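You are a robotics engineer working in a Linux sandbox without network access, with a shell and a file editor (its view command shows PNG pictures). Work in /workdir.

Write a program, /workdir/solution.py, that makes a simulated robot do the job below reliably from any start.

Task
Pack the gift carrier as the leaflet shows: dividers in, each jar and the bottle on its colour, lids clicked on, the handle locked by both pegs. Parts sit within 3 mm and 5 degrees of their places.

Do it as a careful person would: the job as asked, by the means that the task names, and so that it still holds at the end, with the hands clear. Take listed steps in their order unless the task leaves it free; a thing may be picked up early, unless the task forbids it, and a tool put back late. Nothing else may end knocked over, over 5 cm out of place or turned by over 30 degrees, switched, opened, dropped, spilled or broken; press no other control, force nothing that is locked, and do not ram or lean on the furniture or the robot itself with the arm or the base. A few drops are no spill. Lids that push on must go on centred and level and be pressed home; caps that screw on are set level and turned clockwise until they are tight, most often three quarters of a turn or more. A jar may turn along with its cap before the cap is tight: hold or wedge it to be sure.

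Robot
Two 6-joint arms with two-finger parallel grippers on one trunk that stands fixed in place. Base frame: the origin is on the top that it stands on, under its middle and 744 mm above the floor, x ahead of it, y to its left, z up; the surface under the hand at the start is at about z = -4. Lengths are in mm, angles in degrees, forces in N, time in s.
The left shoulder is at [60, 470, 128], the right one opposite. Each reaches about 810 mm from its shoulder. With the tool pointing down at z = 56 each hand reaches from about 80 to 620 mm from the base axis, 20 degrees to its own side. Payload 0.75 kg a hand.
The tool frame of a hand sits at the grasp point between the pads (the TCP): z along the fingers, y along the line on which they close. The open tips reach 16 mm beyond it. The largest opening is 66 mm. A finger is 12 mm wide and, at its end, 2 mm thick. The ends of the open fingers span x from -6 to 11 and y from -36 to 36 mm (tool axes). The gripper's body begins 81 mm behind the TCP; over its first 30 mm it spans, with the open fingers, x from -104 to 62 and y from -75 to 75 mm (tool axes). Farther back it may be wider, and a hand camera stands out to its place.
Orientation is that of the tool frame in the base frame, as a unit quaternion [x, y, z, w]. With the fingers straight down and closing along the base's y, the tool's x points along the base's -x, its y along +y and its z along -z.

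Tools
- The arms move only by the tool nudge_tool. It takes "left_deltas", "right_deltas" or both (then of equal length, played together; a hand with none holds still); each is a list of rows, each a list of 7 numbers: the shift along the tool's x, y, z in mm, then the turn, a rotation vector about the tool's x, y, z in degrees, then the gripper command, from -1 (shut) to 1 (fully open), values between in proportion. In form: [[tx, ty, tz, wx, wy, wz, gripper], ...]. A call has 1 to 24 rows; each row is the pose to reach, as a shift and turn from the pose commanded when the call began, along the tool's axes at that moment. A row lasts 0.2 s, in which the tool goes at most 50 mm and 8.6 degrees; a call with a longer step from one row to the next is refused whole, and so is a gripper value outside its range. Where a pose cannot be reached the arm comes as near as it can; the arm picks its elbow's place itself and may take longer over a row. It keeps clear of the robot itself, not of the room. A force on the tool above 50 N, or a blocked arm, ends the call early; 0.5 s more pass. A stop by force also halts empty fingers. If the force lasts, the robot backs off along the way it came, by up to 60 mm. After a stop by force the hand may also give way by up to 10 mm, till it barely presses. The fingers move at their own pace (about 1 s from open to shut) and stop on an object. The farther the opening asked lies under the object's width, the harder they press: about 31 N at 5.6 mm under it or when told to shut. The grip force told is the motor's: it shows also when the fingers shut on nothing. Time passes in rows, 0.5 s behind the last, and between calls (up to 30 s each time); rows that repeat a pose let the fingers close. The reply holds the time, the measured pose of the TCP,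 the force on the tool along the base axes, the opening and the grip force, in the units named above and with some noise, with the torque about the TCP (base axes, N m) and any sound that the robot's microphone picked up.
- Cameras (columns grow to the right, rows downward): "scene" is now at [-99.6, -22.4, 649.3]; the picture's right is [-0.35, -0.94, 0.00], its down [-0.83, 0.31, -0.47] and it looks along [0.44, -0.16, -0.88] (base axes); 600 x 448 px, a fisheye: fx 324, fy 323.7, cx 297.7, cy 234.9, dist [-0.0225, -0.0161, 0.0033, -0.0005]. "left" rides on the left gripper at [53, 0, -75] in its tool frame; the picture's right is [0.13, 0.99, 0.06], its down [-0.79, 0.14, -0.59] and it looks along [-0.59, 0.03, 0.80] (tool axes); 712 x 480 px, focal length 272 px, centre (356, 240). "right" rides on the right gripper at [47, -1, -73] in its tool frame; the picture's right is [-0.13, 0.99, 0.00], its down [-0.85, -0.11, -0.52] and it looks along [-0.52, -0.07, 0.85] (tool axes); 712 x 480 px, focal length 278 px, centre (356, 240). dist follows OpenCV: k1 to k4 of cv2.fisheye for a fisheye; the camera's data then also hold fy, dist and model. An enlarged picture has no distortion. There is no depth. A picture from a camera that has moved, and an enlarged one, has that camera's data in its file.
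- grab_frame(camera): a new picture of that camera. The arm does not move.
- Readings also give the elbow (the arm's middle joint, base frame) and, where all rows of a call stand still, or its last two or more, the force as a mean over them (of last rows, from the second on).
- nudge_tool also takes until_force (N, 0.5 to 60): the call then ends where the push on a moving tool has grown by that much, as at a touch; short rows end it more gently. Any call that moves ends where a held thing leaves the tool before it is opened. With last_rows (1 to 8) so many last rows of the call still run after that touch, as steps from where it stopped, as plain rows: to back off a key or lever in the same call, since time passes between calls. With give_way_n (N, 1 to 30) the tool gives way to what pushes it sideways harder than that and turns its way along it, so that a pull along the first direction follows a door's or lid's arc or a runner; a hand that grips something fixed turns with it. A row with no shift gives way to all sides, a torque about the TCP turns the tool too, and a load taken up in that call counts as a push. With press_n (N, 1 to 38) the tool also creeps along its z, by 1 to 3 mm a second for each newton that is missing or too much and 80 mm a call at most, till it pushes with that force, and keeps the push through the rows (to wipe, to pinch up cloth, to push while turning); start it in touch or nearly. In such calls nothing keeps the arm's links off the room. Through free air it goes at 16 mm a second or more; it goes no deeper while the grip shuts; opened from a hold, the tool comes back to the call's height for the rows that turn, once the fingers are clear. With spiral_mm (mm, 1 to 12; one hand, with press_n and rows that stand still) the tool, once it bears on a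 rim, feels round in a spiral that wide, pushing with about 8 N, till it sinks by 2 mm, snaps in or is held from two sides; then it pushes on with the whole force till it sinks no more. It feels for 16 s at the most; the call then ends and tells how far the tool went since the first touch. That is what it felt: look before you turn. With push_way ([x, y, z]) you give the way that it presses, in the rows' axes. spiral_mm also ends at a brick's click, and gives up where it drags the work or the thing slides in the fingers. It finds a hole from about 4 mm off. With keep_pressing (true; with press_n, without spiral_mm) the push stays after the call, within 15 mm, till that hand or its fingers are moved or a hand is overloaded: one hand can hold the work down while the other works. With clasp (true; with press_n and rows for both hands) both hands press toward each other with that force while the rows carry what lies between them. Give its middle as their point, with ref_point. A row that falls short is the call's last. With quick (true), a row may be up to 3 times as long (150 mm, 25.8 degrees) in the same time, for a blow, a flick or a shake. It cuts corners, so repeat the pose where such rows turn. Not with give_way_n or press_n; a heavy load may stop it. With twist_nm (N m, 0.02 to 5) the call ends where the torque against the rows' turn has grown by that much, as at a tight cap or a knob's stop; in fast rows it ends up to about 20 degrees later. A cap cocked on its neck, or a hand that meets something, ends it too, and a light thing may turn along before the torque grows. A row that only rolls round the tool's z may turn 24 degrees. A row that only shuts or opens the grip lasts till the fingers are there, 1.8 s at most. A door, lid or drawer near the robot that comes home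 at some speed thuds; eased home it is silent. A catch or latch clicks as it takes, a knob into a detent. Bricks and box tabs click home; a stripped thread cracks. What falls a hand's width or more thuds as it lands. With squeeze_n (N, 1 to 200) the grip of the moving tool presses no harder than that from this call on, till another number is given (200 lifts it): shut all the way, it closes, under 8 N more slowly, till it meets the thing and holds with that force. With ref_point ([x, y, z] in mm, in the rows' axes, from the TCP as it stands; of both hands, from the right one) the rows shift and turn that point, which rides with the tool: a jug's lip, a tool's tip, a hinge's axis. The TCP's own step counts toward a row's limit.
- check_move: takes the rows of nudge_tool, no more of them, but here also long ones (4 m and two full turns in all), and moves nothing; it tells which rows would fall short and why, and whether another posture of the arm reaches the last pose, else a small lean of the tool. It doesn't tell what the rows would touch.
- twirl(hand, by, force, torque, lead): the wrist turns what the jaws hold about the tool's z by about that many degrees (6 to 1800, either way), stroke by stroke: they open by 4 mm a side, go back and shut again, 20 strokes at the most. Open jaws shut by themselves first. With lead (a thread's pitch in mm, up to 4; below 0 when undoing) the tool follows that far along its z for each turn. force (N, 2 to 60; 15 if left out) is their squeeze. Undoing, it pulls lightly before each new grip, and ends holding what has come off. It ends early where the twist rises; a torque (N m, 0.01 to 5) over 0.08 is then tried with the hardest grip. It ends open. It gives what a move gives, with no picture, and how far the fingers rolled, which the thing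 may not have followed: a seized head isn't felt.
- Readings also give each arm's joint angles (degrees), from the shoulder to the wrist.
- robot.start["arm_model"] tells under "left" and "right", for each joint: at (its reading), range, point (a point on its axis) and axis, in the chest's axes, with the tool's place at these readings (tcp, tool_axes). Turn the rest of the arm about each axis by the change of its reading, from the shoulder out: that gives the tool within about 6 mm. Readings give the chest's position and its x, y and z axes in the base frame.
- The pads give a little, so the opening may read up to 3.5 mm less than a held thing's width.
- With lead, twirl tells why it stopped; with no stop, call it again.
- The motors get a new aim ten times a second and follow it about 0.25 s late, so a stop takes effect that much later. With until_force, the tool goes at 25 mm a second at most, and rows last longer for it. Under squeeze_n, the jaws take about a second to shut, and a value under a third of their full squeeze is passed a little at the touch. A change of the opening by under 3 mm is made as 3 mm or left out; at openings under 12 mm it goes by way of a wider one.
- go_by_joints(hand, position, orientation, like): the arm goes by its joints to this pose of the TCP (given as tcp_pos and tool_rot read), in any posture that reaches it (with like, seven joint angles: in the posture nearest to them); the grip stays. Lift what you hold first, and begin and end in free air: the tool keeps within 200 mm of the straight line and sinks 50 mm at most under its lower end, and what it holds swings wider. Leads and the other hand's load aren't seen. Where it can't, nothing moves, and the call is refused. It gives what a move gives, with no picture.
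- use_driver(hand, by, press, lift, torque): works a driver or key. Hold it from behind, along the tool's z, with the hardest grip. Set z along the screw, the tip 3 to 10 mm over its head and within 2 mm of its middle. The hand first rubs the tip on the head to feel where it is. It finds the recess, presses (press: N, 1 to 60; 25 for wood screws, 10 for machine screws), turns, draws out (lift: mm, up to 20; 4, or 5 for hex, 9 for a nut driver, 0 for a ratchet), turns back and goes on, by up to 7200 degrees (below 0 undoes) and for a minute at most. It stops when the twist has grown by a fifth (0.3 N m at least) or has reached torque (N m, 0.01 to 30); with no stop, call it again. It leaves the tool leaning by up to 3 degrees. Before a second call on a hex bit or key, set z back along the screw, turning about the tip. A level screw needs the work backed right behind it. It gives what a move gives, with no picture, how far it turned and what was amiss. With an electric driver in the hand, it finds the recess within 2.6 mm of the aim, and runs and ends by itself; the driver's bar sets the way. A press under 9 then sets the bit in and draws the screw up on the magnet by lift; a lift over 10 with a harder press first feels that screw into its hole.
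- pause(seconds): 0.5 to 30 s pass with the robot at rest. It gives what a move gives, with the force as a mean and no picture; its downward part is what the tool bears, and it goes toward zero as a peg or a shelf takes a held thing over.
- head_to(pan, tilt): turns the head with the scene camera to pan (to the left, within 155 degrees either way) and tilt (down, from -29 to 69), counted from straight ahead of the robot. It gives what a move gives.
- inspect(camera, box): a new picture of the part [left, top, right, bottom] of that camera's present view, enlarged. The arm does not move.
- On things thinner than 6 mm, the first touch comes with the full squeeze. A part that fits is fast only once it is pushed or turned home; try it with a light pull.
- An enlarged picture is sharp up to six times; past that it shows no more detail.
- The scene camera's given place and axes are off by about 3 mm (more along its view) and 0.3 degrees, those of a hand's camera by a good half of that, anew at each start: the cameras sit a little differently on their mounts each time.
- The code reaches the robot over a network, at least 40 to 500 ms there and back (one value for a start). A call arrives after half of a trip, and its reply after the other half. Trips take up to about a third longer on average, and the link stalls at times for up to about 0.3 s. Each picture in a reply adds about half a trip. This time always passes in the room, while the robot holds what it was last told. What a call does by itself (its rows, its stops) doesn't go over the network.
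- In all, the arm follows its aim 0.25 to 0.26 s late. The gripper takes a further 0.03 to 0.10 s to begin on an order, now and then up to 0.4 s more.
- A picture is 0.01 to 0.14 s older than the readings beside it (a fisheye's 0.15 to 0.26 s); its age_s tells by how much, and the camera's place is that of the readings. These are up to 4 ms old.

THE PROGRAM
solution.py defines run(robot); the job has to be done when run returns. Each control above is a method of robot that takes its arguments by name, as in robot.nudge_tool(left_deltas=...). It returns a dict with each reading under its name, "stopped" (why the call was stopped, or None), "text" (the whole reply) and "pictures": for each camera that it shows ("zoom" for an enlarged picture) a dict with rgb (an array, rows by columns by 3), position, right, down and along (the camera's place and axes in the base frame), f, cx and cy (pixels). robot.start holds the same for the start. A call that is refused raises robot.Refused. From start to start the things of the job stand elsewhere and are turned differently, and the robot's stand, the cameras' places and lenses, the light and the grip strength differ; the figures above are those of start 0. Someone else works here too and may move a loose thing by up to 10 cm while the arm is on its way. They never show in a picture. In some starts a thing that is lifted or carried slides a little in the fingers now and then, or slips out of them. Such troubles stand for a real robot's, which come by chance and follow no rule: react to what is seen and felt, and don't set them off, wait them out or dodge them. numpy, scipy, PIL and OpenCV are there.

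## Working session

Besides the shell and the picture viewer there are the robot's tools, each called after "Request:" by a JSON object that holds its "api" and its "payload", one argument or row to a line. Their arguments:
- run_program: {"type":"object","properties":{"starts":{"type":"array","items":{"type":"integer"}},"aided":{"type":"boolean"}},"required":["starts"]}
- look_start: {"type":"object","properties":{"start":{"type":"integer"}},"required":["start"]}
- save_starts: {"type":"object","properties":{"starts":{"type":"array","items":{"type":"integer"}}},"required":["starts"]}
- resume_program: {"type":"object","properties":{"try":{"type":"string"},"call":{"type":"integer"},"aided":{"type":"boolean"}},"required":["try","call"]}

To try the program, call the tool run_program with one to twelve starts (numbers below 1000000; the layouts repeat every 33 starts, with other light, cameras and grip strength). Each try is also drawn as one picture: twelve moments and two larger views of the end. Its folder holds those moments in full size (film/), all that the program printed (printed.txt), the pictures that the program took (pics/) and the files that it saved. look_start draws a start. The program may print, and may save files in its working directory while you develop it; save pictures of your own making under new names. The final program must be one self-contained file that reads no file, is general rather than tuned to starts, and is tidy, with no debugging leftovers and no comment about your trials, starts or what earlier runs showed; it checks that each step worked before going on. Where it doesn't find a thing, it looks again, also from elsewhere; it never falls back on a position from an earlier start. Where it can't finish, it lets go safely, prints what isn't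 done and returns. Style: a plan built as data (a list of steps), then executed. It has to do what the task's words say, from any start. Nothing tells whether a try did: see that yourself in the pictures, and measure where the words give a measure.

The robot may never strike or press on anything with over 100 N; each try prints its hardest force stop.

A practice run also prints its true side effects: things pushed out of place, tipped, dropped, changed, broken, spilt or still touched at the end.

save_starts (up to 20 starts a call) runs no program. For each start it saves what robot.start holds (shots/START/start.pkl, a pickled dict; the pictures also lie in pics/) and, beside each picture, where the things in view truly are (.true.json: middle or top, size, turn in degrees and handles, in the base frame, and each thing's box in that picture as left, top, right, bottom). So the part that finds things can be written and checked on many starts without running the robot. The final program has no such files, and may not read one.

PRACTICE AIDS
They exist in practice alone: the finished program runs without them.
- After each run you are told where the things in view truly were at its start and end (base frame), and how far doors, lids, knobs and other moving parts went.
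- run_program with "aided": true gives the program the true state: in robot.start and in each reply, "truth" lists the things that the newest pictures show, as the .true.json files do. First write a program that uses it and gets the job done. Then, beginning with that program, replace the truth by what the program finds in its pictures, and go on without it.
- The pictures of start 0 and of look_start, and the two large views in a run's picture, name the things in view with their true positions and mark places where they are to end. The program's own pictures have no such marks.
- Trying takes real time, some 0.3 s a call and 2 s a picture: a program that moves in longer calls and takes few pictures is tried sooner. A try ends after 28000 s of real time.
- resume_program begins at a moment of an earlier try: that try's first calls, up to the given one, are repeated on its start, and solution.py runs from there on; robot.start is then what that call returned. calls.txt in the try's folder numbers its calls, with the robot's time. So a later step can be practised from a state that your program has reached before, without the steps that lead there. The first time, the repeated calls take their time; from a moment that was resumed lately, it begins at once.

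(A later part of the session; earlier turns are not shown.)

```bash
cd /workdir && wc -l src/*.py && cat src/a_geom.py src/b_shapes.py
```

```text
  102 src/a_geom.py
  301 src/b_shapes.py
  216 src/c_fit.py
   87 src/c_sweep.py
  105 src/d_kin.py
  168 src/e_arm.py
  307 src/f_scene.py
  235 src/g_ways.py
  386 src/h_hands.py
  199 src/i_job.py
 2106 total
import contextlib
import itertools
from collections import namedtuple

import cv2
import numpy as np
from scipy import ndimage
from scipy.linalg import block_diag
from scipy.optimize import least_squares, linear_sum_assignment
from scipy.spatial.transform import Rotation

cv2.setNumThreads(1)

# ---------------------------------------------------------------- geometry (mm, degrees)

RAD = np.pi / 180
EX, EZ = np.eye(3)[[0, 2]]
norm = np.linalg.norm
inv = np.linalg.inv


def rot(vector):
    """Rotation matrix of a rotation vector."""
    return cv2.Rodrigues(np.asarray(vector, float) * RAD)[0]


def rotvec(R):
    return Rotation.from_matrix(R[:3, :3]).as_rotvec() / RAD


def rx(a):
    return rot([a, 0, 0])


def ry(a):
    return rot([0, a, 0])


def rz(a):
    return rot([0, 0, a])


def pose(R=None, p=(0, 0, 0)):
    T = np.eye(4)
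    if R is not None:
        T[:3, :3] = R
    T[:3, 3] = p
    return T


def shift(x=0.0, y=0.0, z=0.0):
    return pose(p=(x, y, z))


def apply(T, points):
    return np.asarray(points, float) @ T[:3, :3].T + T[:3, 3]


def twist(x):
    """The pose of a shift x[:3] and a turn x[3:]."""
    return pose(rot(x[3:]), x[:3])


def between(A, B):
    """Shift and turn that lead from pose A to pose B, along A's axes."""
    D = inv(A) @ B
    return np.concatenate([D[:3, 3], rotvec(D)])


def heading(T):
    return np.arctan2(T[1, 0], T[0, 0]) / RAD


def lean(T):
    return np.arccos(np.clip(T[2, 2], -1, 1)) / RAD


def wrap(a, period=360.0):
    return (a + period / 2) % period - period / 2


def unit(v):
    return v / (norm(v, axis=-1, keepdims=True) + 1e-12)


def rigid(T):
    """The nearest true pose."""
    u, _, v = np.linalg.svd(T[:3, :3])
    return pose(u @ v, T[:3, 3])


def straight(A, B, step, turn=5.0):
    """Poses from A (left out) to B, at most step and turn apart."""
    way = between(A, B)
    n = int(max(norm(way[:3]) / step, norm(way[3:]) / turn)) + 1
    return [A @ twist(way * (i + 1) / n) for i in range(n)]


def spread(*sigmas):
    return np.diag(np.square(sigmas).astype(float) + 1e-8)


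# ---------------------------------------------------------------- shapes of the parts

SQUARE = ((-1, -1), (1, -1), (1, 1), (-1, 1))


class Shape:
    """Edges to look for, and boxes and drums that hide what is behind them.

    A loop that runs anticlockwise has polarity +1 if it is brighter inside."""

    def __init__(self, step=4.0):
        self.step = step
        self.points, self.tangents = np.zeros((0, 3)), np.zeros((0, 3))
        self.polarity = np.zeros(0)
        self.boxes = np.zeros((0, 2, 3))
        self.drums = np.zeros((0, 3))
        self.flanks = np.zeros((0, 3))
        self.glass = np.zeros((0, 3))
        self.paint = np.zeros((0, 3))

    def add(self, points, tangents, polarity):
        self.points = np.vstack([self.points, points])
        self.tangents = np.vstack([self.tangents, np.broadcast_to(tangents, points.shape)])
        self.polarity = np.append(self.polarity, np.full(len(points), polarity))

    def line(self, a, b, polarity=0, step=None):
        a, b = np.array(a, float), np.array(b, float)
        n = max(2, round(norm(b - a) / (step or self.step)))
        t = (np.arange(n) + 1) / (n + 1)
        self.add(a + t[:, None] * (b - a), unit(b - a), polarity)

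    def loop(self, corners, polarity=0, step=None):
        for a, b in zip(corners, [*corners[1:], corners[0]]):
            self.line(a, b, polarity, step)

    def rectangle(self, x0, x1, y0, y1, z, polarity=0, step=None):
        self.loop([(x0, y0, z), (x1, y0, z), (x1, y1, z), (x0, y1, z)], polarity, step)

    def circle(self, radius, z, polarity=0, centre=(0, 0), n=32):
        a = (np.arange(n) + 0.5) * 2 * np.pi / n
        out = np.stack([np.cos(a), np.sin(a), 0 * a], 1)
        self.add(radius * out + [*centre, z], np.cross(EZ, out), polarity)

    def prism(self, outline, half):
        """The edges of an outline in x and z that is drawn out along y."""
        for y in (-half, half):
            self.loop([(x, y, z) for x, z in outline])
        for x, z in outline:
            self.line((x, -half, z), (x, half, z), step=2)

    def hole(self, x, z, half, polarity=0):
        self.loop([(x, half * a, z + half * b) for a, b in SQUARE], polarity, 2.5)

    def box(self, x0, x1, y0, y1, z0, z1):
        corners = np.sort([[x0, y0, z0], [x1, y1, z1]], axis=0)
        self.boxes = np.concatenate([self.boxes, corners[None]])

    def drum(self, radius, z0, z1, flanks=True):
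        self.drums = np.vstack([self.drums, [radius, z0, z1]])
        if flanks:
            self.flanks = np.vstack([self.flanks, [radius, z0, z1]])

    def scaled(self, k):
        other = Shape()
        other.tangents, other.polarity = self.tangents, self.polarity
        for name in ("points", "boxes", "drums", "flanks", "glass", "paint"):
            setattr(other, name, getattr(self, name) * k)
        return other

    def edges(self, eye):
        """Points, tangents and polarities, with the drums' outlines as seen from eye."""
        points, tangents, polarity = [self.points], [self.tangents], [self.polarity]
        far, bearing = np.hypot(eye[0], eye[1]), np.arctan2(eye[1], eye[0])
        for radius, z0, z1 in self.flanks:
            if far > 1.15 * radius:
                z = np.linspace(z0, z1, max(4, int((z1 - z0) / 4)) + 2)[1:-1]
                for side in (-1, 1):
                    a = bearing + side * np.arccos(radius / far)
                    points.append(np.stack([0 * z + radius * np.cos(a), 0 * z + radius * np.sin(a), z], 1))
                    tangents.append(np.tile(EZ, (len(z), 1)))
                    polarity.append(0 * z)
        return np.vstack(points), np.vstack(tangents), np.concatenate(polarity)

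    def hides(self, eye, points, grow):
        """Which of the points lie behind this shape, made larger by grow."""
        d = points - eye + 1e-9
        hidden = np.zeros(len(points), bool)
        if len(self.boxes):
            a = (self.boxes[:, 0] - grow - eye)[:, :, None] / d.T
            b = (self.boxes[:, 1] + grow - eye)[:, :, None] / d.T
            enter, leave = np.minimum(a, b).max(1), np.maximum(a, b).min(1)
            hidden |= ((enter < leave) & (enter < 1) & (leave > 0)).any(0)
        for radius, z0, z1 in self.drums:
            a, b = (z0 - grow - eye[2]) / d[:, 2], (z1 + grow - eye[2]) / d[:, 2]
            dd = (d[:, :2] ** 2).sum(1)
            mid = -(d[:, :2] @ eye[:2]) / dd
            half = np.sqrt(np.maximum(mid ** 2 - (eye[:2] @ eye[:2] - (radius + grow) ** 2) / dd, 0))
            enter = np.maximum(np.minimum(a, b), mid - half)
            leave = np.minimum(np.maximum(a, b), mid + half)
            hidden |= (enter < leave) & (enter < 1) & (leave > 0)
        return hidden

    def distance(self, points):
        """How far the points are from this shape; below zero inside it."""
        nearest = np.full(len(points), np.inf)
        across = np.hypot(points[:, 0], points[:, 1])
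        gaps = [np.maximum(low - points, points - high).T for low, high in self.boxes]
        gaps += [np.array([across - r, np.maximum(z0 - points[:, 2], points[:, 2] - z1)])
                 for r, z0, z1 in (*self.drums, *self.glass)]
        for gap in gaps:
            nearest = np.minimum(nearest, norm(np.maximum(gap, 0), axis=0) + np.minimum(gap.max(0), 0))
        return nearest

    def blocks(self):
        """The corners of the convex pieces."""
        return [patch(*box.T) for box in self.boxes] + [band(r, zs) for r, *zs in (*self.drums, *self.glass)]

    def bounds(self):
        ends = np.vstack([*self.boxes, *([(-r, -r, z0), (r, r, z1)] for r, z0, z1 in (*self.drums, *self.glass))])
        return np.array([ends.min(0), ends.max(0)])

    def laid(self, R, height=0.0):
        """The pose in which it has this attitude, its middle over the origin and its lowest point at a height."""
        middle = R @ self.bounds().mean(0)
        return pose(R, (-middle[0], -middle[1], height - (np.vstack(self.blocks()) @ R[2]).min()))

    def corners(self):
        return np.array(list(itertools.product(*self.bounds().T)))


RIM, FLOOR, SOCKET_END, PEG_HOLE = 44.0, 10.0, 119.0, 28.6
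CARD_SLOPE = np.tan(30 * RAD)
CELLS = [(x, y) for y in (-30, 30) for x in (-60, 0, 60)]


def patch(xs, ys, zs):
    return np.array(list(itertools.product(xs, ys, zs)), float)


def band(radius, zs):
    return np.array([rz(a) @ (radius, 0, z) for a in range(0, 360, 10) for z in zs])


def mirrored(half):
    return half + [(-x, z) for x, z in half[::-1]]


def carrier_shape():
    s, groove = Shape(5), 4.75
    half = [(96, -65), (96, -20), (SOCKET_END, -20), (SOCKET_END, 20), (96, 20), (96, 65)]
    outer = half + [(-x, -y) for x, y in half]
    s.loop([(x, y, RIM) for x, y in outer], 1)
    s.rectangle(-96, 96, -65, 65, 0, step=10)
    for x, y in outer:
        if (abs(x), abs(y)) != (96, 20):
            s.line((x, y, 3), (x, y, RIM), step=8)
    half = [(86, -56), (86, -groove), (91, -groove), (91, groove), (86, groove), (86, 56)]
    for x in (30, -30):
        half += [(x + groove, 56), (x + groove, 61), (x - groove, 61), (x - groove, 56)]
    s.loop([(x, y, RIM) for x, y in half] + [(-x, -y, RIM) for x, y in half], -1)
    s.box(-96, 96, -65, 65, 0, FLOOR)
    for cell in CELLS:
        s.circle(18.8, FLOOR + 0.35, centre=cell, n=20)
    for k in (-1, 1):
        s.rectangle(*sorted((105 * k, 112.6 * k)), -12.8, 12.8, RIM, -1, 3)
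        s.hole(SOCKET_END * k, PEG_HOLE, 4, -k)
        s.box(96 * k, SOCKET_END * k, -20, 20, 0, RIM)
        s.box(91 * k, 96 * k, -65, 65, 0, RIM)
        s.box(-96, 96, 61 * k, 65 * k, 0, RIM)
        for x0, x1 in ((-96, -30 - groove), (groove - 30, 30 - groove), (30 + groove, 96)):
            s.box(x0, x1, 56 * k, 65 * k, 0, RIM)
        for m in (-1, 1):
            s.box(86 * k, 96 * k, groove * m, 65 * m, 0, RIM)
    s.paint = patch((-60, 0, 60), (-60, 60), [RIM])
    return s


def long_divider_shape():
    s = Shape(6)
    s.prism(mirrored([(90.45, 0), (90.45, 33.9), (34.8, 33.9), (34.8, 16.6), (25.2, 16.6), (25.2, 33.9)]), 3.9)
    s.box(-90.45, 90.45, -3.9, 3.9, 0, 16.6)
    for x0, x1 in ((-90.45, -34.8), (-25.2, 25.2), (34.8, 90.45)):
        s.box(x0, x1, -3.9, 3.9, 0, 33.9)
    s.paint = patch((-80, -60, -45, -15, 0, 15, 45, 60, 80), (-3.9, 3.9), [30])
    return s


def short_divider_shape():
    s = Shape(5)
    s.prism(mirrored([(4.8, 17.3), (4.8, 0), (60.45, 0), (60.45, 33.9)]), 3.9)
    s.box(-60.45, 60.45, -3.9, 3.9, 17.3, 33.9)
    for k in (-1, 1):
        s.box(4.8 * k, 60.45 * k, -3.9, 3.9, 0, 33.9)
    s.paint = patch(range(-50, 60, 10), (-3.9, 3.9), [30])
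    return s


def rack_shape():
    s = Shape(6)
    for y0, y1 in ((-57.2, -45), (-35, -5), (5, 35), (45, 57.2)):
        s.rectangle(-30, 30, y0, y1, 17.5)
        s.box(-30, 30, y0, y1, 0, 17.5)
    s.rectangle(-30, 30, -57.2, 57.2, 0, step=12)
    s.paint = patch((-20, 0, 20), (-51, -20, 20, 51), [17.5])
    return s


def jar_shape():
    s = Shape()
    for radius, z, n in ((22, 1.1, 16), (22.4, 17.2, 48), (22.4, 43.9, 48), (20.6, 46.9, 20), (18.6, 61.5, 20)):
        s.circle(radius, z, n=n)
    s.drum(22.4, 17.2, 43.9)
    for radius, z0, z1 in ((22, 0.5, 18), (20.6, 41, 46.9), (16, 44, 56)):
        s.drum(radius, z0, z1, flanks=False)
    s.glass = np.array([(22, 0, 48), (18.5, 0, 62)])
    s.paint = band(22.5, (20, 25, 36, 39, 42))
    return s


def bottle_shape():
    s = Shape()
    for radius, z, n in ((22, 1.1, 16), (22.4, 17.2, 48), (22.4, 43.6, 48), (21.6, 57.4, 24),
                         (11.85, 77.1, 28), (11.85, 93.3, 28)):
        s.circle(radius, z, n=n)
    s.drum(22.4, 17.2, 43.6)
    s.drum(11.85, 77.1, 93.3)
    for radius, z0, z1 in ((22, 0.5, 18), (21.6, 40, 57.4), (16, 56, 68), (8, 67, 79)):
        s.drum(radius, z0, z1, flanks=False)
    s.paint = band(22.5, (20, 25, 36, 39, 42))
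    return s


def lid_shape():
    s = Shape()
    for radius, z, n in ((21.2, 15.5, 48), (22.3, 13.3, 24), (22.3, 0.1, 32)):
        s.circle(radius, z, n=n)
    s.drum(22.3, 0.1, 13.3)
    s.drum(21.2, 0.1, 15.5, flanks=False)
    s.paint = np.vstack([band(8, (0, 15.5)), band(17, (0, 15.5))])
    return s


def handle_shape():
    s = Shape(8)
    s.prism(mirrored([(111.5, 112.6), (111.5, 125.4)]), 11.4)
    s.box(-111.5, 111.5, -11.4, 11.4, 112.6, 125.4)
    for k in (-1, 1):
        s.prism([(106 * k, 112), (106 * k, 0), (111.9 * k, 0), (111.9 * k, 112)], 11.9)
        s.box(106 * k, 111.9 * k, -11.9, 11.9, 0, 113.5)
        for x in (106, 111.9):
            s.hole(x * k, 20.5, 4.2)
    s.paint = patch(range(-100, 110, 20), (-11.4, 11.4), [120])
    return s


def peg_shape():
    s = Shape(2.5)
    s.prism([(-19.5, 0.4), (-2.5, 0.4), (-2.5, 15.6), (-19.5, 15.6)], 7.6)
    for a, b in SQUARE:
        s.line((-2.5, 3.55 * a, 8 + 3.55 * b), (15.6, 3.55 * a, 8 + 3.55 * b))
        s.line((15.6, 3.55 * a, 8 + 3.55 * b), (18.9, 1.9 * a, 8 + 1.9 * b))
    s.hole(18.9, 8, 1.9)
    s.box(-19.5, -2.5, -7.6, 7.6, 0.4, 15.6)
    s.box(-3, 15.6, -3.55, 3.55, 4.45, 11.55)
    s.box(15, 18.9, -1.9, 1.9, 6.1, 9.9)
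    s.paint = patch((-15, -11, -7), (-4, 0, 4), (0.4, 15.6))
    return s


def leaflet_shape():
    """A tent card; only the foot of its face is looked for."""
    s = Shape(6)
    s.line((120 * CARD_SLOPE, 210, 120), (0, 210, 0), 1, 4)
    s.line((0, 210, 0), (0, -210, 0), 1)
    s.line((0, -210, 0), (120 * CARD_SLOPE, -210, 120), 1, 4)
    for z in range(0, 260, 20):
        s.box(z * CARD_SLOPE + 1, 300 - z * CARD_SLOPE, -210, 210, z, z + 20)
    s.paint = patch([4], range(-200, 210, 20), [21])
    return s


def stand_shape():
    """The parts of the robot that stay where they are: the arms' feet and the camera's mast."""
    s = Shape()
    for k in (-1, 1):
        for x, y in ((90, 40), (66, 66), (40, 90)):
            s.box(60 - x, 60 + x, 470 * k - y, 470 * k + y, -10, 20)
        s.box(10, 110, 420 * k, 520 * k, -10, 430)
        s.box(-135, 125, 415 * k, 525 * k, -10, 90)
        s.box(20, 100, 402 * k, 538 * k, -10, 90)
    s.drum(56, -10, 25, flanks=False)
    for z in range(0, 500, 50):
        s.box(-60 - 0.4 * z, 38 - 0.3 * z, -36, 36, z, z + 50)
    return s


SHAPES = {"carrier": carrier_shape(), "long divider": long_divider_shape(), "short divider": short_divider_shape(),
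          "rack": rack_shape(), "jar": jar_shape(), "bottle": bottle_shape(), "lid": lid_shape(),
          "handle": handle_shape(), "peg": peg_shape(), "leaflet": leaflet_shape(), "stand": stand_shape()}
```

```bash
cd /workdir && cat src/c_fit.py src/c_sweep.py
```

```text
# ---------------------------------------------------------------- fitting shapes to pictures

class Frame:
    """A pose relative to a parent frame, or to the world."""

    def __init__(self, T, parent=None):
        self.T, self.parent = T, parent

    @property
    def W(self):
        return self.T if self.parent is None else self.parent.W @ self.T

    def chain(self):
        return [self] + (self.parent.chain() if self.parent else [])

    def attach(self, parent):
        W = self.W
        self.T, self.parent = (inv(parent.W) @ W if parent else W), parent


class Thing(Frame):
    """A shape at a pose. One that has fallen need not rest flat on the table."""

    def __init__(self, kind, shape, T):
        super().__init__(T)
        self.kind, self.shape = kind, shape
        self.hue, self.seat, self.fallen, self.doubts = 0.0, None, False, 0


def camera_pose(picture):
    return rigid(pose(np.transpose([picture["right"], picture["down"], picture["along"]]), picture["position"]))


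class View:
    """A picture without distortion, the frame of its camera, and a mask of what the robot hides."""

    def __init__(self, picture, frame):
        self.rgb = np.ascontiguousarray(picture["rgb"])
        self.soft = cv2.GaussianBlur(self.rgb.astype(np.float32), (0, 0), 0.7)
        self.f, self.centre = picture["f"], np.array([picture["cx"], picture["cy"]]) - 0.5
        self.size = np.array(self.rgb.shape[1::-1])
        self.frame = frame
        self.mask = np.zeros(self.rgb.shape[:2], np.uint8)

    def project(self, points):
        c = apply(inv(self.frame.W), points)
        return self.centre + self.f * c[..., :2] / np.maximum(c[..., 2:], 1e-3)

    def cover(self, blocks, margin):
        """Mask what these convex blocks hide, and a margin of pixels round it."""
        for block in blocks:
            ahead = block[apply(inv(self.frame.W), block)[:, 2] > 3]
            if len(ahead) > 2:
                hull = cv2.convexHull(np.clip(self.project(ahead), -2e4, 2e4).astype(np.int32))
                cv2.fillConvexPoly(self.mask, hull, 1)
        self.mask = cv2.dilate(self.mask, cv2.getStructuringElement(cv2.MORPH_ELLIPSE, (2 * margin + 1,) * 2))

    def shows(self, uv, border=3):
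        inside = ((uv > border) & (uv < self.size - 1 - border)).all(-1)
        u, v = np.moveaxis(np.clip(uv + 0.5, 0, self.size - 1).astype(int), -1, 0)
        return inside & (self.mask[v, u] == 0)

    def sample(self, uv):
        uv = np.asarray(uv, np.float32)
        grid = uv.reshape(len(uv), -1, 2)
        values = cv2.remap(self.soft, grid, None, cv2.INTER_LINEAR, borderMode=cv2.BORDER_REPLICATE)
        return values.reshape(*uv.shape[:-1], 3)


def visible_edges(view, thing, others):
    """World points, tangents and polarities of the edges of a thing that a view shows."""
    eye, W = view.frame.W[:3, 3], thing.W
    local_eye = apply(inv(W), eye)
    points, tangents, polarity = thing.shape.edges(local_eye)
    world, tangents = apply(W, points), tangents @ W[:3, :3].T
    across = norm(np.cross(tangents, unit(world - eye)), axis=1) > 0.25
    keep = np.flatnonzero(view.shows(view.project(world)) & across)
    keep = keep[~thing.shape.hides(local_eye, points[keep], -0.25)]
    for other in others:
        if other is not thing and len(keep):
            back = inv(other.W)
            grow = -0.25 if thing.chain()[-1] is other.chain()[-1] else 1.0
            keep = keep[~other.shape.hides(apply(back, eye), apply(back, world[keep]), grow)]
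    return world[keep], tangents[keep], polarity[keep]


def colour_at(views, thing, points, others=()):
    """The usual colour, as logarithms, at those points of a thing that are in sight."""
    world, colours = apply(thing.W, points), []
    for view in views:
        uv = view.project(world)
        seen = view.shows(uv)
        for other in {thing, *others}:
            back = inv(other.W)
            seen &= ~other.shape.hides(apply(back, view.frame.W[:3, 3]), apply(back, world), -0.25)
        colours.extend(view.sample(uv)[seen])
    return np.log(np.median(colours, axis=0) + 12) if len(colours) > 2 else None


class Probes:
    """Short search lines across the edges that things should have in a view."""

    def __init__(self, view, things, others, frames):
        found = [visible_edges(view, thing, others) for thing in things]
        self.view = view
        self.owner = np.concatenate([np.full(len(f[0]), i) for i, f in enumerate(found)])
        points, tangents, self.polarity = (np.concatenate(part) for part in zip(*found))
        self.uv = view.project(points)
        self.along = unit(view.project(points + 0.1 * tangents) - self.uv)
        self.normal = np.stack([self.along[:, 1], -self.along[:, 0]], 1)
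        camera = view.frame.W
        c = apply(inv(camera), points)
        slope = np.column_stack([self.normal, -(self.normal * c[:, :2]).sum(1) / c[:, 2]])
        slope = (slope * (view.f / c[:, 2:])) @ camera[:3, :3].T
        self.per_mm = norm(slope, axis=1)
        self.J = np.zeros((len(points), 6 * len(frames)))
        for k, frame in enumerate(frames):
            sign = np.array([frame in thing.chain() for thing in things], float) - (frame in view.frame.chain())
            W = frame.W
            turn = np.cross(points - W[:3, 3], slope) * RAD
            self.J[:, 6 * k:6 * k + 6] = sign[self.owner, None] * np.hstack([slope @ W[:3, :3], turn @ W[:3, :3]])

    def scan(self, reach):
        """Strength (0 to 1) and exact offset of the edges on each line, within reach pixels."""
        steps = np.arange(-reach - 2, reach + 3)
        if not len(self.uv):
            return np.zeros((2, 0, 2 * reach + 1))
        line = self.uv[:, None] + steps[:, None] * self.normal[:, None]
        colour = sum(self.view.sample(line + t * self.along[:, None]) for t in (-1.5, 0, 1.5)) / 3
        change = colour[:, 2:] - colour[:, :-2]
        level = (colour[:, 2:] + colour[:, :-2]) / 2 + 20
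        size = norm(change, axis=2)
        relative = change / level
        light = relative.mean(2)
        contrast = np.sqrt(light ** 2 + 4 * relative.var(2))[:, 1:-1]
        before, here, after = size[:, :-2], size[:, 1:-1], size[:, 2:]
        peak = (here > before) & (here >= after) & self.view.shows(line[:, 2:-2], 2)
        offset = steps[2:-2] + np.clip(0.5 * (after - before) / (2 * here - before - after + 1e-6), -0.5, 0.5)
        strength = peak * contrast ** 2 / (contrast ** 2 + 0.12 ** 2)
        strength *= np.where(light[:, 1:-1] * self.polarity[:, None] < 0, 0.3, 1.0)
        return strength, offset


def search(J, strength, prior, rng):
    """The change of pose, out of the prior's range, that brings most probes onto edges."""
    reach = strength.shape[1] // 2
    rows = np.arange(len(J))[:, None]
    root = np.linalg.cholesky(prior)
    A = J @ root
    gain, axes = np.linalg.eigh(A.T @ A / len(A))
    gain = np.sqrt(np.maximum(gain, 1e-9))
    blur = max(1.0, gain.max() / 3)
    pool, width = np.zeros((len(prior), 1)), 1.3 * np.ones_like(gain)
    while True:
        kernel = -0.5 * (np.arange(-int(3 * blur), int(3 * blur) + 1) / blur) ** 2
        soft = np.exp(ndimage.grey_dilation(np.log(strength + 1e-4), structure=kernel[None]))
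        soft[:, [0, -1]] = 0
        parents = pool[:, rng.integers(pool.shape[1], size=700)]
        pool = np.hstack([pool, parents + axes @ (width[:, None] * rng.normal(size=parents.shape))])
        at = np.clip(A @ pool + reach + 0.5, 0, 2 * reach).astype(int)
        score = soft[rows, at].mean(0) - 0.003 * (pool ** 2).sum(0)
        pool = pool[:, np.argsort(-score)[:20]]
        if blur <= 0.9:
            return root @ pool[:, 0]
        width = np.minimum(0.9 * blur / gain, 0.8)
        blur = max(0.9, 0.6 * blur)


def fit(views, things, priors, others=(), coarse=True):
    """Move the frames in priors (frame: covariance along its own axes) till the things' edges
    lie on the edges in the views. Gives the new covariances, and for each thing the share of
    its probes that found an edge and their number."""
    frames, rng = list(priors), np.random.default_rng(0)
    start = [frame.T.copy() for frame in frames]
    prior = block_diag(*priors.values())
    pull = inv(prior)
    others = list(dict.fromkeys([*things, *others]))

    def move(x):
        for k, frame in enumerate(frames):
            frame.T = frame.T @ twist(x[6 * k:6 * k + 6])

    for stage in ["search"] * coarse + [(2.0, 1.4, 1.0), (1.0, 0.8, 0.7, 0.7)]:
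        probes = [Probes(view, things, others, frames) for view in views]
        J = np.vstack([p.J for p in probes])
        if len(J) < 6:
            return dict(priors), {thing: (0.0, 0) for thing in things}
        if stage == "search":
            reach = int(np.clip(3 * np.sqrt(np.percentile(((J @ prior) * J).sum(1), 90)) + 3, 6, 70))
            strength = np.vstack([p.scan(reach)[0] for p in probes])
            some = rng.permutation(len(J))[:400]
            move(search(J[some], strength[some], prior, rng))
            continue
        strength, offset = (np.vstack(part) for part in zip(*(p.scan(7) for p in probes)))
        slack = np.hypot(1.0, 0.2 * np.concatenate([p.per_mm for p in probes]))
        gone = np.concatenate([between(T, frame.T) for T, frame in zip(start, frames)])
        x = np.zeros(len(prior))
        for sigma in stage:
            for _ in range(2):
                miss = (offset - (J @ x)[:, None]) / (sigma * slack[:, None])
                like = strength * np.exp(-0.5 * miss ** 2)
                total = like.sum(1) + 1e-9
                trust = total / (total + 0.12)
                weight = trust / slack ** 2
                H = J.T @ (J * weight[:, None]) + pull
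                x = np.linalg.solve(H, J.T @ (weight * (like * offset).sum(1) / total) - pull @ gone)
        move(x)
    owner = np.concatenate([p.owner for p in probes])
    counts = np.bincount(owner, minlength=len(things))
    telling = np.sqrt(((J @ inv(J.T @ J + pull)) * J).sum(1)) + 1e-6
    shares = np.bincount(owner, telling * trust, len(things)) / (np.bincount(owner, telling, len(things)) + 1e-12)
    after = inv(H)
    return ({frame: after[6 * k:6 * k + 6, 6 * k:6 * k + 6] for k, frame in enumerate(frames)},
            {thing: (shares[i], counts[i]) for i, thing in enumerate(things)})


# ---------------------------------------------------------------- sweeping the table for a shape

TABLE = np.array([[-140.0, -620.0], [720.0, 620.0]])
WAYS = 12


class Chart:
    """The edges in pictures taken from one place, by their direction, as they fall on the table."""

    def __init__(self, views, level):
        self.views, self.level, self.eye = views, level, views[0].frame.W[:3, 3]
        x, y = np.meshgrid(*(np.arange(*span) for span in TABLE.T), indexing="ij")
        ground = np.stack([x, y, np.full(x.shape, level)], -1)
        strength, angle = np.zeros((2, *x.shape), np.float32)
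        for view in views:
            uv = view.project(ground)
            seen = cv2.erode(view.shows(uv).astype(np.uint8), np.ones((5, 5))) > 0
            colour = cv2.GaussianBlur(np.log(view.sample(uv) + 20), (0, 0), 0.7)
            colour = 2 * colour - colour.mean(2, keepdims=True)
            gx, gy = (cv2.Sobel(colour, -1, *order) / 4 for order in ((0, 1), (1, 0)))
            power = (gx ** 2 + gy ** 2).mean(2)
            strength[seen] = (power / (power + 0.13 ** 2))[seen]
            angle[seen] = np.arctan2(2 * (gx * gy).sum(2), (gx ** 2 - gy ** 2).sum(2))[seen]
        near = cv2.getStructuringElement(cv2.MORPH_ELLIPSE, (5, 5))
        maps = np.array([cv2.dilate(strength * np.maximum(-np.cos(angle - 2 * np.pi * k / WAYS), 0) ** 3, near)
                         for k in range(WAYS)])
        self.maps = maps - 0.6 * np.roll(maps, WAYS // 2, axis=0)
        self.maps[:, [0, -1]] = self.maps[:, :, [0, -1]] = 0

    def cast(self, points):
        """Where points appear on the chart, and how much they are enlarged there."""
        larger = (self.eye[2] - self.level) / np.maximum(self.eye[2] - points[:, 2:], 20)
        return self.eye[:2] + (points[:, :2] - self.eye[:2]) * larger - TABLE[0], larger

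    def erase(self, thing):
        """Take the edges of a known thing off the chart."""
        mask = np.zeros(self.maps.shape[1:], np.uint8)
        for block in thing.shape.blocks():
            at = self.cast(apply(thing.W, block))[0][:, ::-1].round().astype(np.int32)
            cv2.fillConvexPoly(mask, cv2.convexHull(at), 1)
        self.maps[:, cv2.dilate(mask, np.ones((7, 7))) > 0] = 0.25

    def erase_edges(self, thing, others):
        """Take only the outlines of a known thing off the chart, so that what lies on it still shows."""
        mask = np.zeros(self.maps.shape[1:], np.uint8)
        for view in self.views:
            points, tangents, _ = visible_edges(view, thing, others)
            ends = np.stack([self.cast(points + way * tangents)[0][:, ::-1] for way in (-3, 3)], 1)
            cv2.polylines(mask, list(ends.round().astype(np.int32)), False, 1, 5)
        self.maps[:, mask > 0] = np.minimum(self.maps[:, mask > 0], 0.3)

    def sweep(self, shape, rests, count, cell=160, step=3):
        """The likeliest poses of a shape that lies on the table in one of the given ways."""
        found, moves = [], np.arange(-cell / 2, cell / 2, step)
        _, rows, columns = self.maps.shape
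        busy = self.maps.max(0) > 0.5
        middles = [TABLE[0] + (i, j) + cell / 2
                   for i in range(0, rows - cell, cell) for j in range(60, columns - cell, cell)
                   if busy[i:i + cell + 30, j - 20:j + cell + 20].sum() > 300]
        for middle, rest in itertools.product(middles, rests):
            T = shift(*middle, self.level) @ rest
            eye = apply(inv(T), self.eye)
            points, tangents, _ = shape.edges(eye)
            some = np.linspace(0, len(points) - 1, 110).astype(int)
            some = some[~shape.hides(eye, points[some], -0.25)]
            at, larger = self.cast(apply(T, points[some]))
            way = self.cast(apply(T, points[some] + tangents[some]))[0] - at
            way = np.round(np.arctan2(way[:, 1], way[:, 0]) * WAYS / np.pi).astype(int) % WAYS
            i = np.clip(at[:, :1] + larger * moves + 0.5, 0, rows - 1).astype(int) + rows * way[:, None]
            j = np.clip(at[:, 1:] + larger * moves + 0.5, 0, columns - 1).astype(int)
            score = self.maps.take(columns * i[:, :, None] + j[:, None]).mean(0)
            for a, b in np.argwhere((score >= cv2.dilate(score, np.ones((7, 7)))) & (score > 0.38)):
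                found.append((score[a, b], moves[[a, b]], T))
        best = []
        for score, move, T in sorted(found, key=lambda entry: -entry[0]):
            T = shift(*move) @ T
            if all(norm(T[:3, 3] - B[:3, 3]) > 8 or norm(T[:3, :3] - B[:3, :3]) > 0.5 for _, B in best):
                best.append((score, T))
                if len(best) == count:
                    break
        return best


def turned(period, step, rest=np.eye(4)):
    return [pose(rz(a)) @ rest for a in np.arange(0, period, step)]
```

```bash
cd /workdir && cat src/d_kin.py src/e_arm.py
```

```text
# ---------------------------------------------------------------- the arms' kinematics

SIDES = {"left": 1, "right": -1}
UPPER, CRANK, FORE, HAND = 300.0, 60.0, 300.0, 199.7


def shoulder(side):
    return np.array([60.0, 470.0 * SIDES[side], 128.0])


def linkage(side, q):
    """Tool pose, and a point on each joint's axis and its direction."""
    waist = rz(q[0])
    upper = waist @ ry(q[1])
    fore = upper @ ry(q[2]) @ rz(q[3])
    hand = fore @ ry(q[4]) @ rz(q[5])
    base = shoulder(side)
    elbow = base + upper @ [CRANK, 0, UPPER]
    wrist = elbow + FORE * fore[:, 2]
    return (pose(hand, wrist + HAND * hand[:, 2]), np.array([base, base, elbow, wrist, wrist, wrist]),
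            np.array([EZ, waist[:, 1], waist[:, 1], fore[:, 2], fore[:, 1], hand[:, 2]]))


def forward(side, q):
    return linkage(side, q)[0]


def inverse(side, T):
    """Joint angles, elbow up, for one tool pose or many."""
    w = T[..., :3, 3] - HAND * T[..., :3, 2] - shoulder(side)
    a, d, bend = np.hypot(CRANK, UPPER), norm(w, axis=-1), np.arctan2(CRANK, UPPER)
    q0 = np.arctan2(w[..., 1], w[..., 0])
    q1 = (np.arctan2(np.hypot(w[..., 0], w[..., 1]), w[..., 2]) - bend
          - np.arccos(np.clip((a * a + d * d - FORE ** 2) / (2 * a * d), -1, 1)))
    q2 = np.pi + bend - np.arccos(np.clip((a * a + FORE ** 2 - d * d) / (2 * a * FORE), -1, 1))
    y = np.stack([-np.sin(q0), np.cos(q0), 0 * q0], -1)
    z = np.stack([np.cos(q0) * np.sin(q1 + q2), np.sin(q0) * np.sin(q1 + q2), np.cos(q1 + q2)], -1)
    M = np.stack([np.cross(y, z), y, z], -2) @ T[..., :3, :3]
    return np.stack([q0, q1, q2, np.arctan2(M[..., 1, 2], M[..., 0, 2]),
                     np.arccos(np.clip(M[..., 2, 2], -1, 1)), np.arctan2(M[..., 2, 1], -M[..., 2, 0])], -1) / RAD


def jacobian(side, q):
    """Shift and turn of the tool, along the base's axes, for one degree of each joint."""
    T, points, axes = linkage(side, q)
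    return np.vstack([np.cross(axes, T[:3, 3] - points).T * RAD, axes.T])


def gravity(side, q):
    """Rough torque of the arm's own weight on each joint (N m)."""
    _, points, axes = linkage(side, q)
    torque = np.zeros(6)
    for weight, centre, joints in ((8, (points[1] + points[2]) / 2, 2), (7, (points[2] + points[3]) / 2, 3),
                                   (9, points[3] + 80 * axes[5], 6)):
        torque[:joints] += 1e-3 * weight * (np.cross(EZ, centre - points) * axes).sum(1)[:joints]
    return torque


def strain(side, q, spare=0.0):
    """A cost of postures: small where they are easy, infinite where a joint has less than spare to go,
    or where the left upper arm leans back too far toward the wall beside the table."""
    waist, upper, elbow, roll, pitch, last = np.moveaxis(q, -1, 0)
    to_wall = (side == "left") * np.sin(waist * RAD) * upper
    possible = np.min([elbow - 23, 170 - elbow, 72 - abs(upper), 82 - abs(roll), pitch - 13, 124 - pitch,
                       170 - abs(last), 165 - abs(waist), 10 * (16.5 - to_wall)], axis=0) > spare
    cost = ((np.maximum(60 - elbow, 0) / 22) ** 2 + (np.maximum(35 - pitch, 0) / 15) ** 2
            + (roll / 60) ** 2 + (last / 150) ** 2)
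    return np.where(possible, cost, np.inf)


def down(yaw=0.0, tilt=0.0):
    """The tool pointing down and, by tilt, toward the direction yaw."""
    return rz(yaw) @ ry(180 - tilt)


# The gripper along the tool's axes. A finger is given by sections: z, then its span in x and in y.
PAD = np.array([3.0, 0.0, 12.0])
FINGER = np.array([(16, -2.5, 8.5, 0, 2.5), (0, -8, 13, 0, 9), (-20, -15, 19, 1, 17.5),
                   (-40, -22, 30, 4, 30), (-52, -25, 32, 4, 35), (-66, -25, 32, 4, 35)])
BODY = np.array([((-22, -75, -101), (33, 75, -72)), ((20, -14, -98), (66, 14, -66)),
                 ((-116, -24, -140), (-38, 24, -92)), ((-40, -26, -225), (26, 26, -84))])
OUTLINE = np.vstack([patch(*np.linspace(*box, 3).T) for box in BODY] + [patch([0], (-36, 36), (16, -40))])


def finger_sections(gap, levels):
    x0, x1, y0, y1 = (np.interp(-np.array(levels), -FINGER[:, 0], column) for column in FINGER.T[1:])
    ring = [(x, y + gap / 2, levels) for x in (x0, (x0 + x1) / 2, x1) for y in (y0, y1)]
    points = np.transpose(ring, (0, 2, 1)).reshape(-1, 3)
    return [points, points * (1, -1, 1)]


def hand_blocks(gap):
    """The corners of convex blocks that make up the gripper."""
    return finger_sections(gap, FINGER[:, 0]) + [patch(*box.T) for box in BODY]


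def hand_points(gap):
    """Points on the gripper; those on its body lie a little outside it."""
    points = finger_sections(gap, np.array([16, 10, 3, -5, -14, -25, -38, -52, -66.0]))
    for low, high in BODY[:3] + [[-3], [3]]:
        xs, ys = (np.linspace(a, b, int((b - a) / 18) + 2) for a, b in zip(low[:2], high[:2]))
        points += [patch(xs, ys, [high[2]]), patch(xs[[0, -1]], ys[::2], [low[2]])]
    return np.vstack(points + [patch((-45, 0, 45), (-35, 0, 35), (-135, -170, -205, -240))])


# ---------------------------------------------------------------- moving a soft arm

OPEN = 66.0
STIFFNESS = np.array([85, 265, 240, 57, 110, 25]) * RAD


class Setback(Exception):
    """Something did not go as planned; the step may be tried again."""


class Arm:
    """One arm. Its motors rest off their aims by a sag and a friction play, which are learnt as it
    moves; its readings are off by errors that are found from the hand camera's pictures."""

    def __init__(self, robot, side):
        self.robot, self.side = robot, side
        self.home = pose(down(-100 * SIDES[side], 38), (310, 325 if side == "left" else -370, 320))
        self.offsets, self.footing, self.fix = np.zeros(6), np.eye(4), np.eye(4)
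        self.tool = Frame(np.eye(4))
        self.pads = Frame(shift(*PAD), self.tool)
        self.held, self.hold, self.opening, self.sounds = None, None, OPEN, ""
        self.pushing, self.tried = np.zeros(6), []
        self.play, self.doubt = np.zeros(12), spread(*[0.15] * 6, *[0.06] * 6)
        self.read(robot.start)
        self.aim = self.tool.T.copy()
        self.lens = robot.start["pictures"][side]
        self.told_mount = inv(self.aim) @ camera_pose(self.lens)
        self.camera = Frame(self.told_mount.copy(), self.tool)

    def read(self, reply):
        self.gap = reply[self.side + "_finger_gap"]
        self.sounds += str(reply.get("heard") or "")
        turn = Rotation.from_quat(reply[self.side + "_tool_rot"]).as_matrix()
        self.stand_at(pose(turn, reply[self.side + "_tcp_pos"]))

    def stand_at(self, reading):
        self.q = inverse(self.side, reading)
        self.tool.T = self.fix @ self.model()

    def model(self):
        return self.footing @ forward(self.side, self.q + self.offsets)

    def keep_fix(self):
        """Take the tool's frame, as pictures have just placed it, as right for this neighbourhood."""
        self.fix = rigid(self.tool.T @ inv(self.model()))

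    def drop_fix(self):
        self.fix, self.tool.T = np.eye(4), self.model()

    def joints(self, T):
        return inverse(self.side, inv(self.fix @ self.footing) @ T) - self.offsets

    def strain(self, T, spare=0.0, room=122.0):
        """A cost of tool poses; it is infinite where a joint has less than spare to go,
        or where the hand has less than room from the axis of the arm's foot."""
        at = OUTLINE @ T[..., :3, :3].swapaxes(-1, -2) + T[..., None, :3, 3] - shoulder(self.side)
        at[..., 2] = np.maximum(at[..., 2] + 40, 0)
        gap = norm(at, axis=-1).min(-1)
        crowding = np.where(gap > room, (np.maximum(140 - gap, 0) / 7) ** 2, np.inf)
        return strain(self.side, self.joints(T), spare) + crowding

    def lag(self, q, ways):
        """How far the aims lie from the joints when these last moved in the given ways."""
        load = gravity(self.side, q)
        sag = -load * (0, 0.17, 0.1, 0.8, 0.6, 0)
        friction = np.array([0.15, 0.15 + 0.1 * abs(load[1]), 0.1 + 0.08 * abs(load[2]), 0.1, 0.14, 0.15])
        return sag + self.play[:6] + ways * (friction + self.play[6:])

    def learn(self, ways):
        moved = np.eye(6)[abs(ways) == 1]
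        H = np.hstack([moved, moved * ways])
        back = moved @ inv(jacobian(self.side, self.q))
        noise = back @ spread(0.3, 0.3, 0.3, 0.15, 0.15, 0.15) @ back.T + 0.04 ** 2 * np.eye(len(H))
        gain = self.doubt @ H.T @ inv(H @ self.doubt @ H.T + noise)
        surprise = inverse(self.side, self.aim) - self.q - self.lag(self.q, ways)
        self.play += gain @ moved @ np.clip(surprise, -0.6, 0.6)
        self.doubt -= gain @ H @ self.doubt

    def send(self, aims):
        """Command these poses, one a row."""
        rows = [T for A, B in zip([self.aim, *aims], aims) for T in straight(A, B, 48, 8.3)]
        for first in range(0, len(rows), 24):
            part = rows[first:first + 24]
            deltas = [[*between(self.aim, T).tolist(), 2 * self.opening / OPEN - 1] for T in part]
            self.order(self.robot.nudge_tool, part[-1], **{self.side + "_deltas": deltas})

    def order(self, control, aim, **arguments):
        """Make a call that moves the arm, and keep track of the pose that it commands."""
        try:
            reply = control(**arguments)
        except self.robot.Refused as refusal:
            raise Setback(f"the {self.side} arm refused a move: {refusal}") from refusal
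        self.read(reply)
        self.aim = rigid(aim)
        if reply["stopped"]:
            self.aim = forward(self.side, self.q)
            raise Setback(f"the {self.side} arm was stopped: {reply['stopped']}")
        if "out of reach" in reply["text"]:
            self.aim = forward(self.side, self.q + self.lag(self.q, 0))
            raise Setback(f"the {self.side} arm fell short of a pose")

    def move(self, poses, push=(0, 0, 0), free=True):
        """Lead the tool through these poses, and end with a push (N) on what it touches."""
        path = self.joints(np.array(poses))
        ways = np.clip(np.diff([self.q, *path], axis=0) * len(path) / 0.06, -1, 1)
        torque = 1e-3 * jacobian(self.side, path[-1])[:3].T @ push / RAD
        beyond = np.linspace(self.pushing, torque / STIFFNESS, len(path) + 1)[1:]
        self.pushing = beyond[-1]
        far = min(norm(poses[-1][:3, 3] - self.tool.T[:3, 3]) + 3 * abs(path[-1] - self.q).max(), 250)
        self.doubt += spread(*[0.02 + 0.0005 * far] * 6, *[0.008] * 6)
        self.send([forward(self.side, q + self.lag(q, way) + more) for q, way, more in zip(path, ways, beyond)])
        if free:
            self.learn(ways[-1])

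    def glide(self, T, step=6.0, free=True):
        self.move(straight(self.tool.T, T, step, 2.5), free=free)

    def settle(self, T, within, step=6.0, tries=4):
        """Glide to a pose and correct till the tool is that near it, sideways."""
        for _ in range(tries):
            self.glide(T, step)
            miss, turn = self.tool.T[:3, 3] - T[:3, 3], rotvec(self.tool.T @ inv(T))
            if norm(miss) > 9:
                raise Setback(f"something holds the {self.side} hand back")
            if norm([*miss * (1, 1, 0.5), *turn * (0.5, 0.5, 1)]) < within:
                break

    def relax(self):
        """Stay, and push on nothing."""
        self.move([self.tool.T] * 2, free=False)

    def fingers(self, opening):
        self.opening = float(np.clip(opening, 0, OPEN))
        self.send([self.aim] * 2)
        self.doubt += spread(0, 0.08, 0.06, 0.05, 0.08, 0, *[0] * 6)

    def go_home_by_joints(self):
        """A move to a pose given outright, after which the commanded pose is known exactly."""
        mirror = np.tile((-SIDES[self.side], 1), 3)
        self.order(self.robot.go_by_joints, self.home, hand=self.side, position=self.home[:3, 3].tolist(),
                   orientation=Rotation.from_matrix(self.home[:3, :3]).as_quat().tolist(),
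                   like=np.insert(mirror * inverse(self.side, self.home), 2, 0).tolist())

    def parked(self):
        return norm(between(self.home, self.tool.T)) < 40

    def points(self):
        """Points on the hand and on what it holds, along the tool's axes."""
        points = [hand_points(max(self.gap, self.opening))]
        if self.held:
            points.append(apply(inv(self.tool.T) @ self.held.W, self.held.shape.points[::2]))
        return np.vstack(points)

    def blocks(self):
        """Convex blocks, in the world, that cover the arm."""
        _, points, _ = linkage(self.side, self.q + self.offsets)
        cube = patch(*[(-34, 34)] * 3)
        limbs = [np.vstack([cube + points[i], cube + points[i + 1]]) for i in (1, 2)]
        return [apply(self.tool.T, block) for block in hand_blocks(self.gap)] + limbs

    def view(self):
        picture = self.robot.grab_frame(camera=self.side)["pictures"][self.side]
        self.stand_at(camera_pose(picture) @ inv(self.told_mount))
        view = View(picture, self.camera)
        view.cover(self.blocks()[:2], 5)
        return view
```

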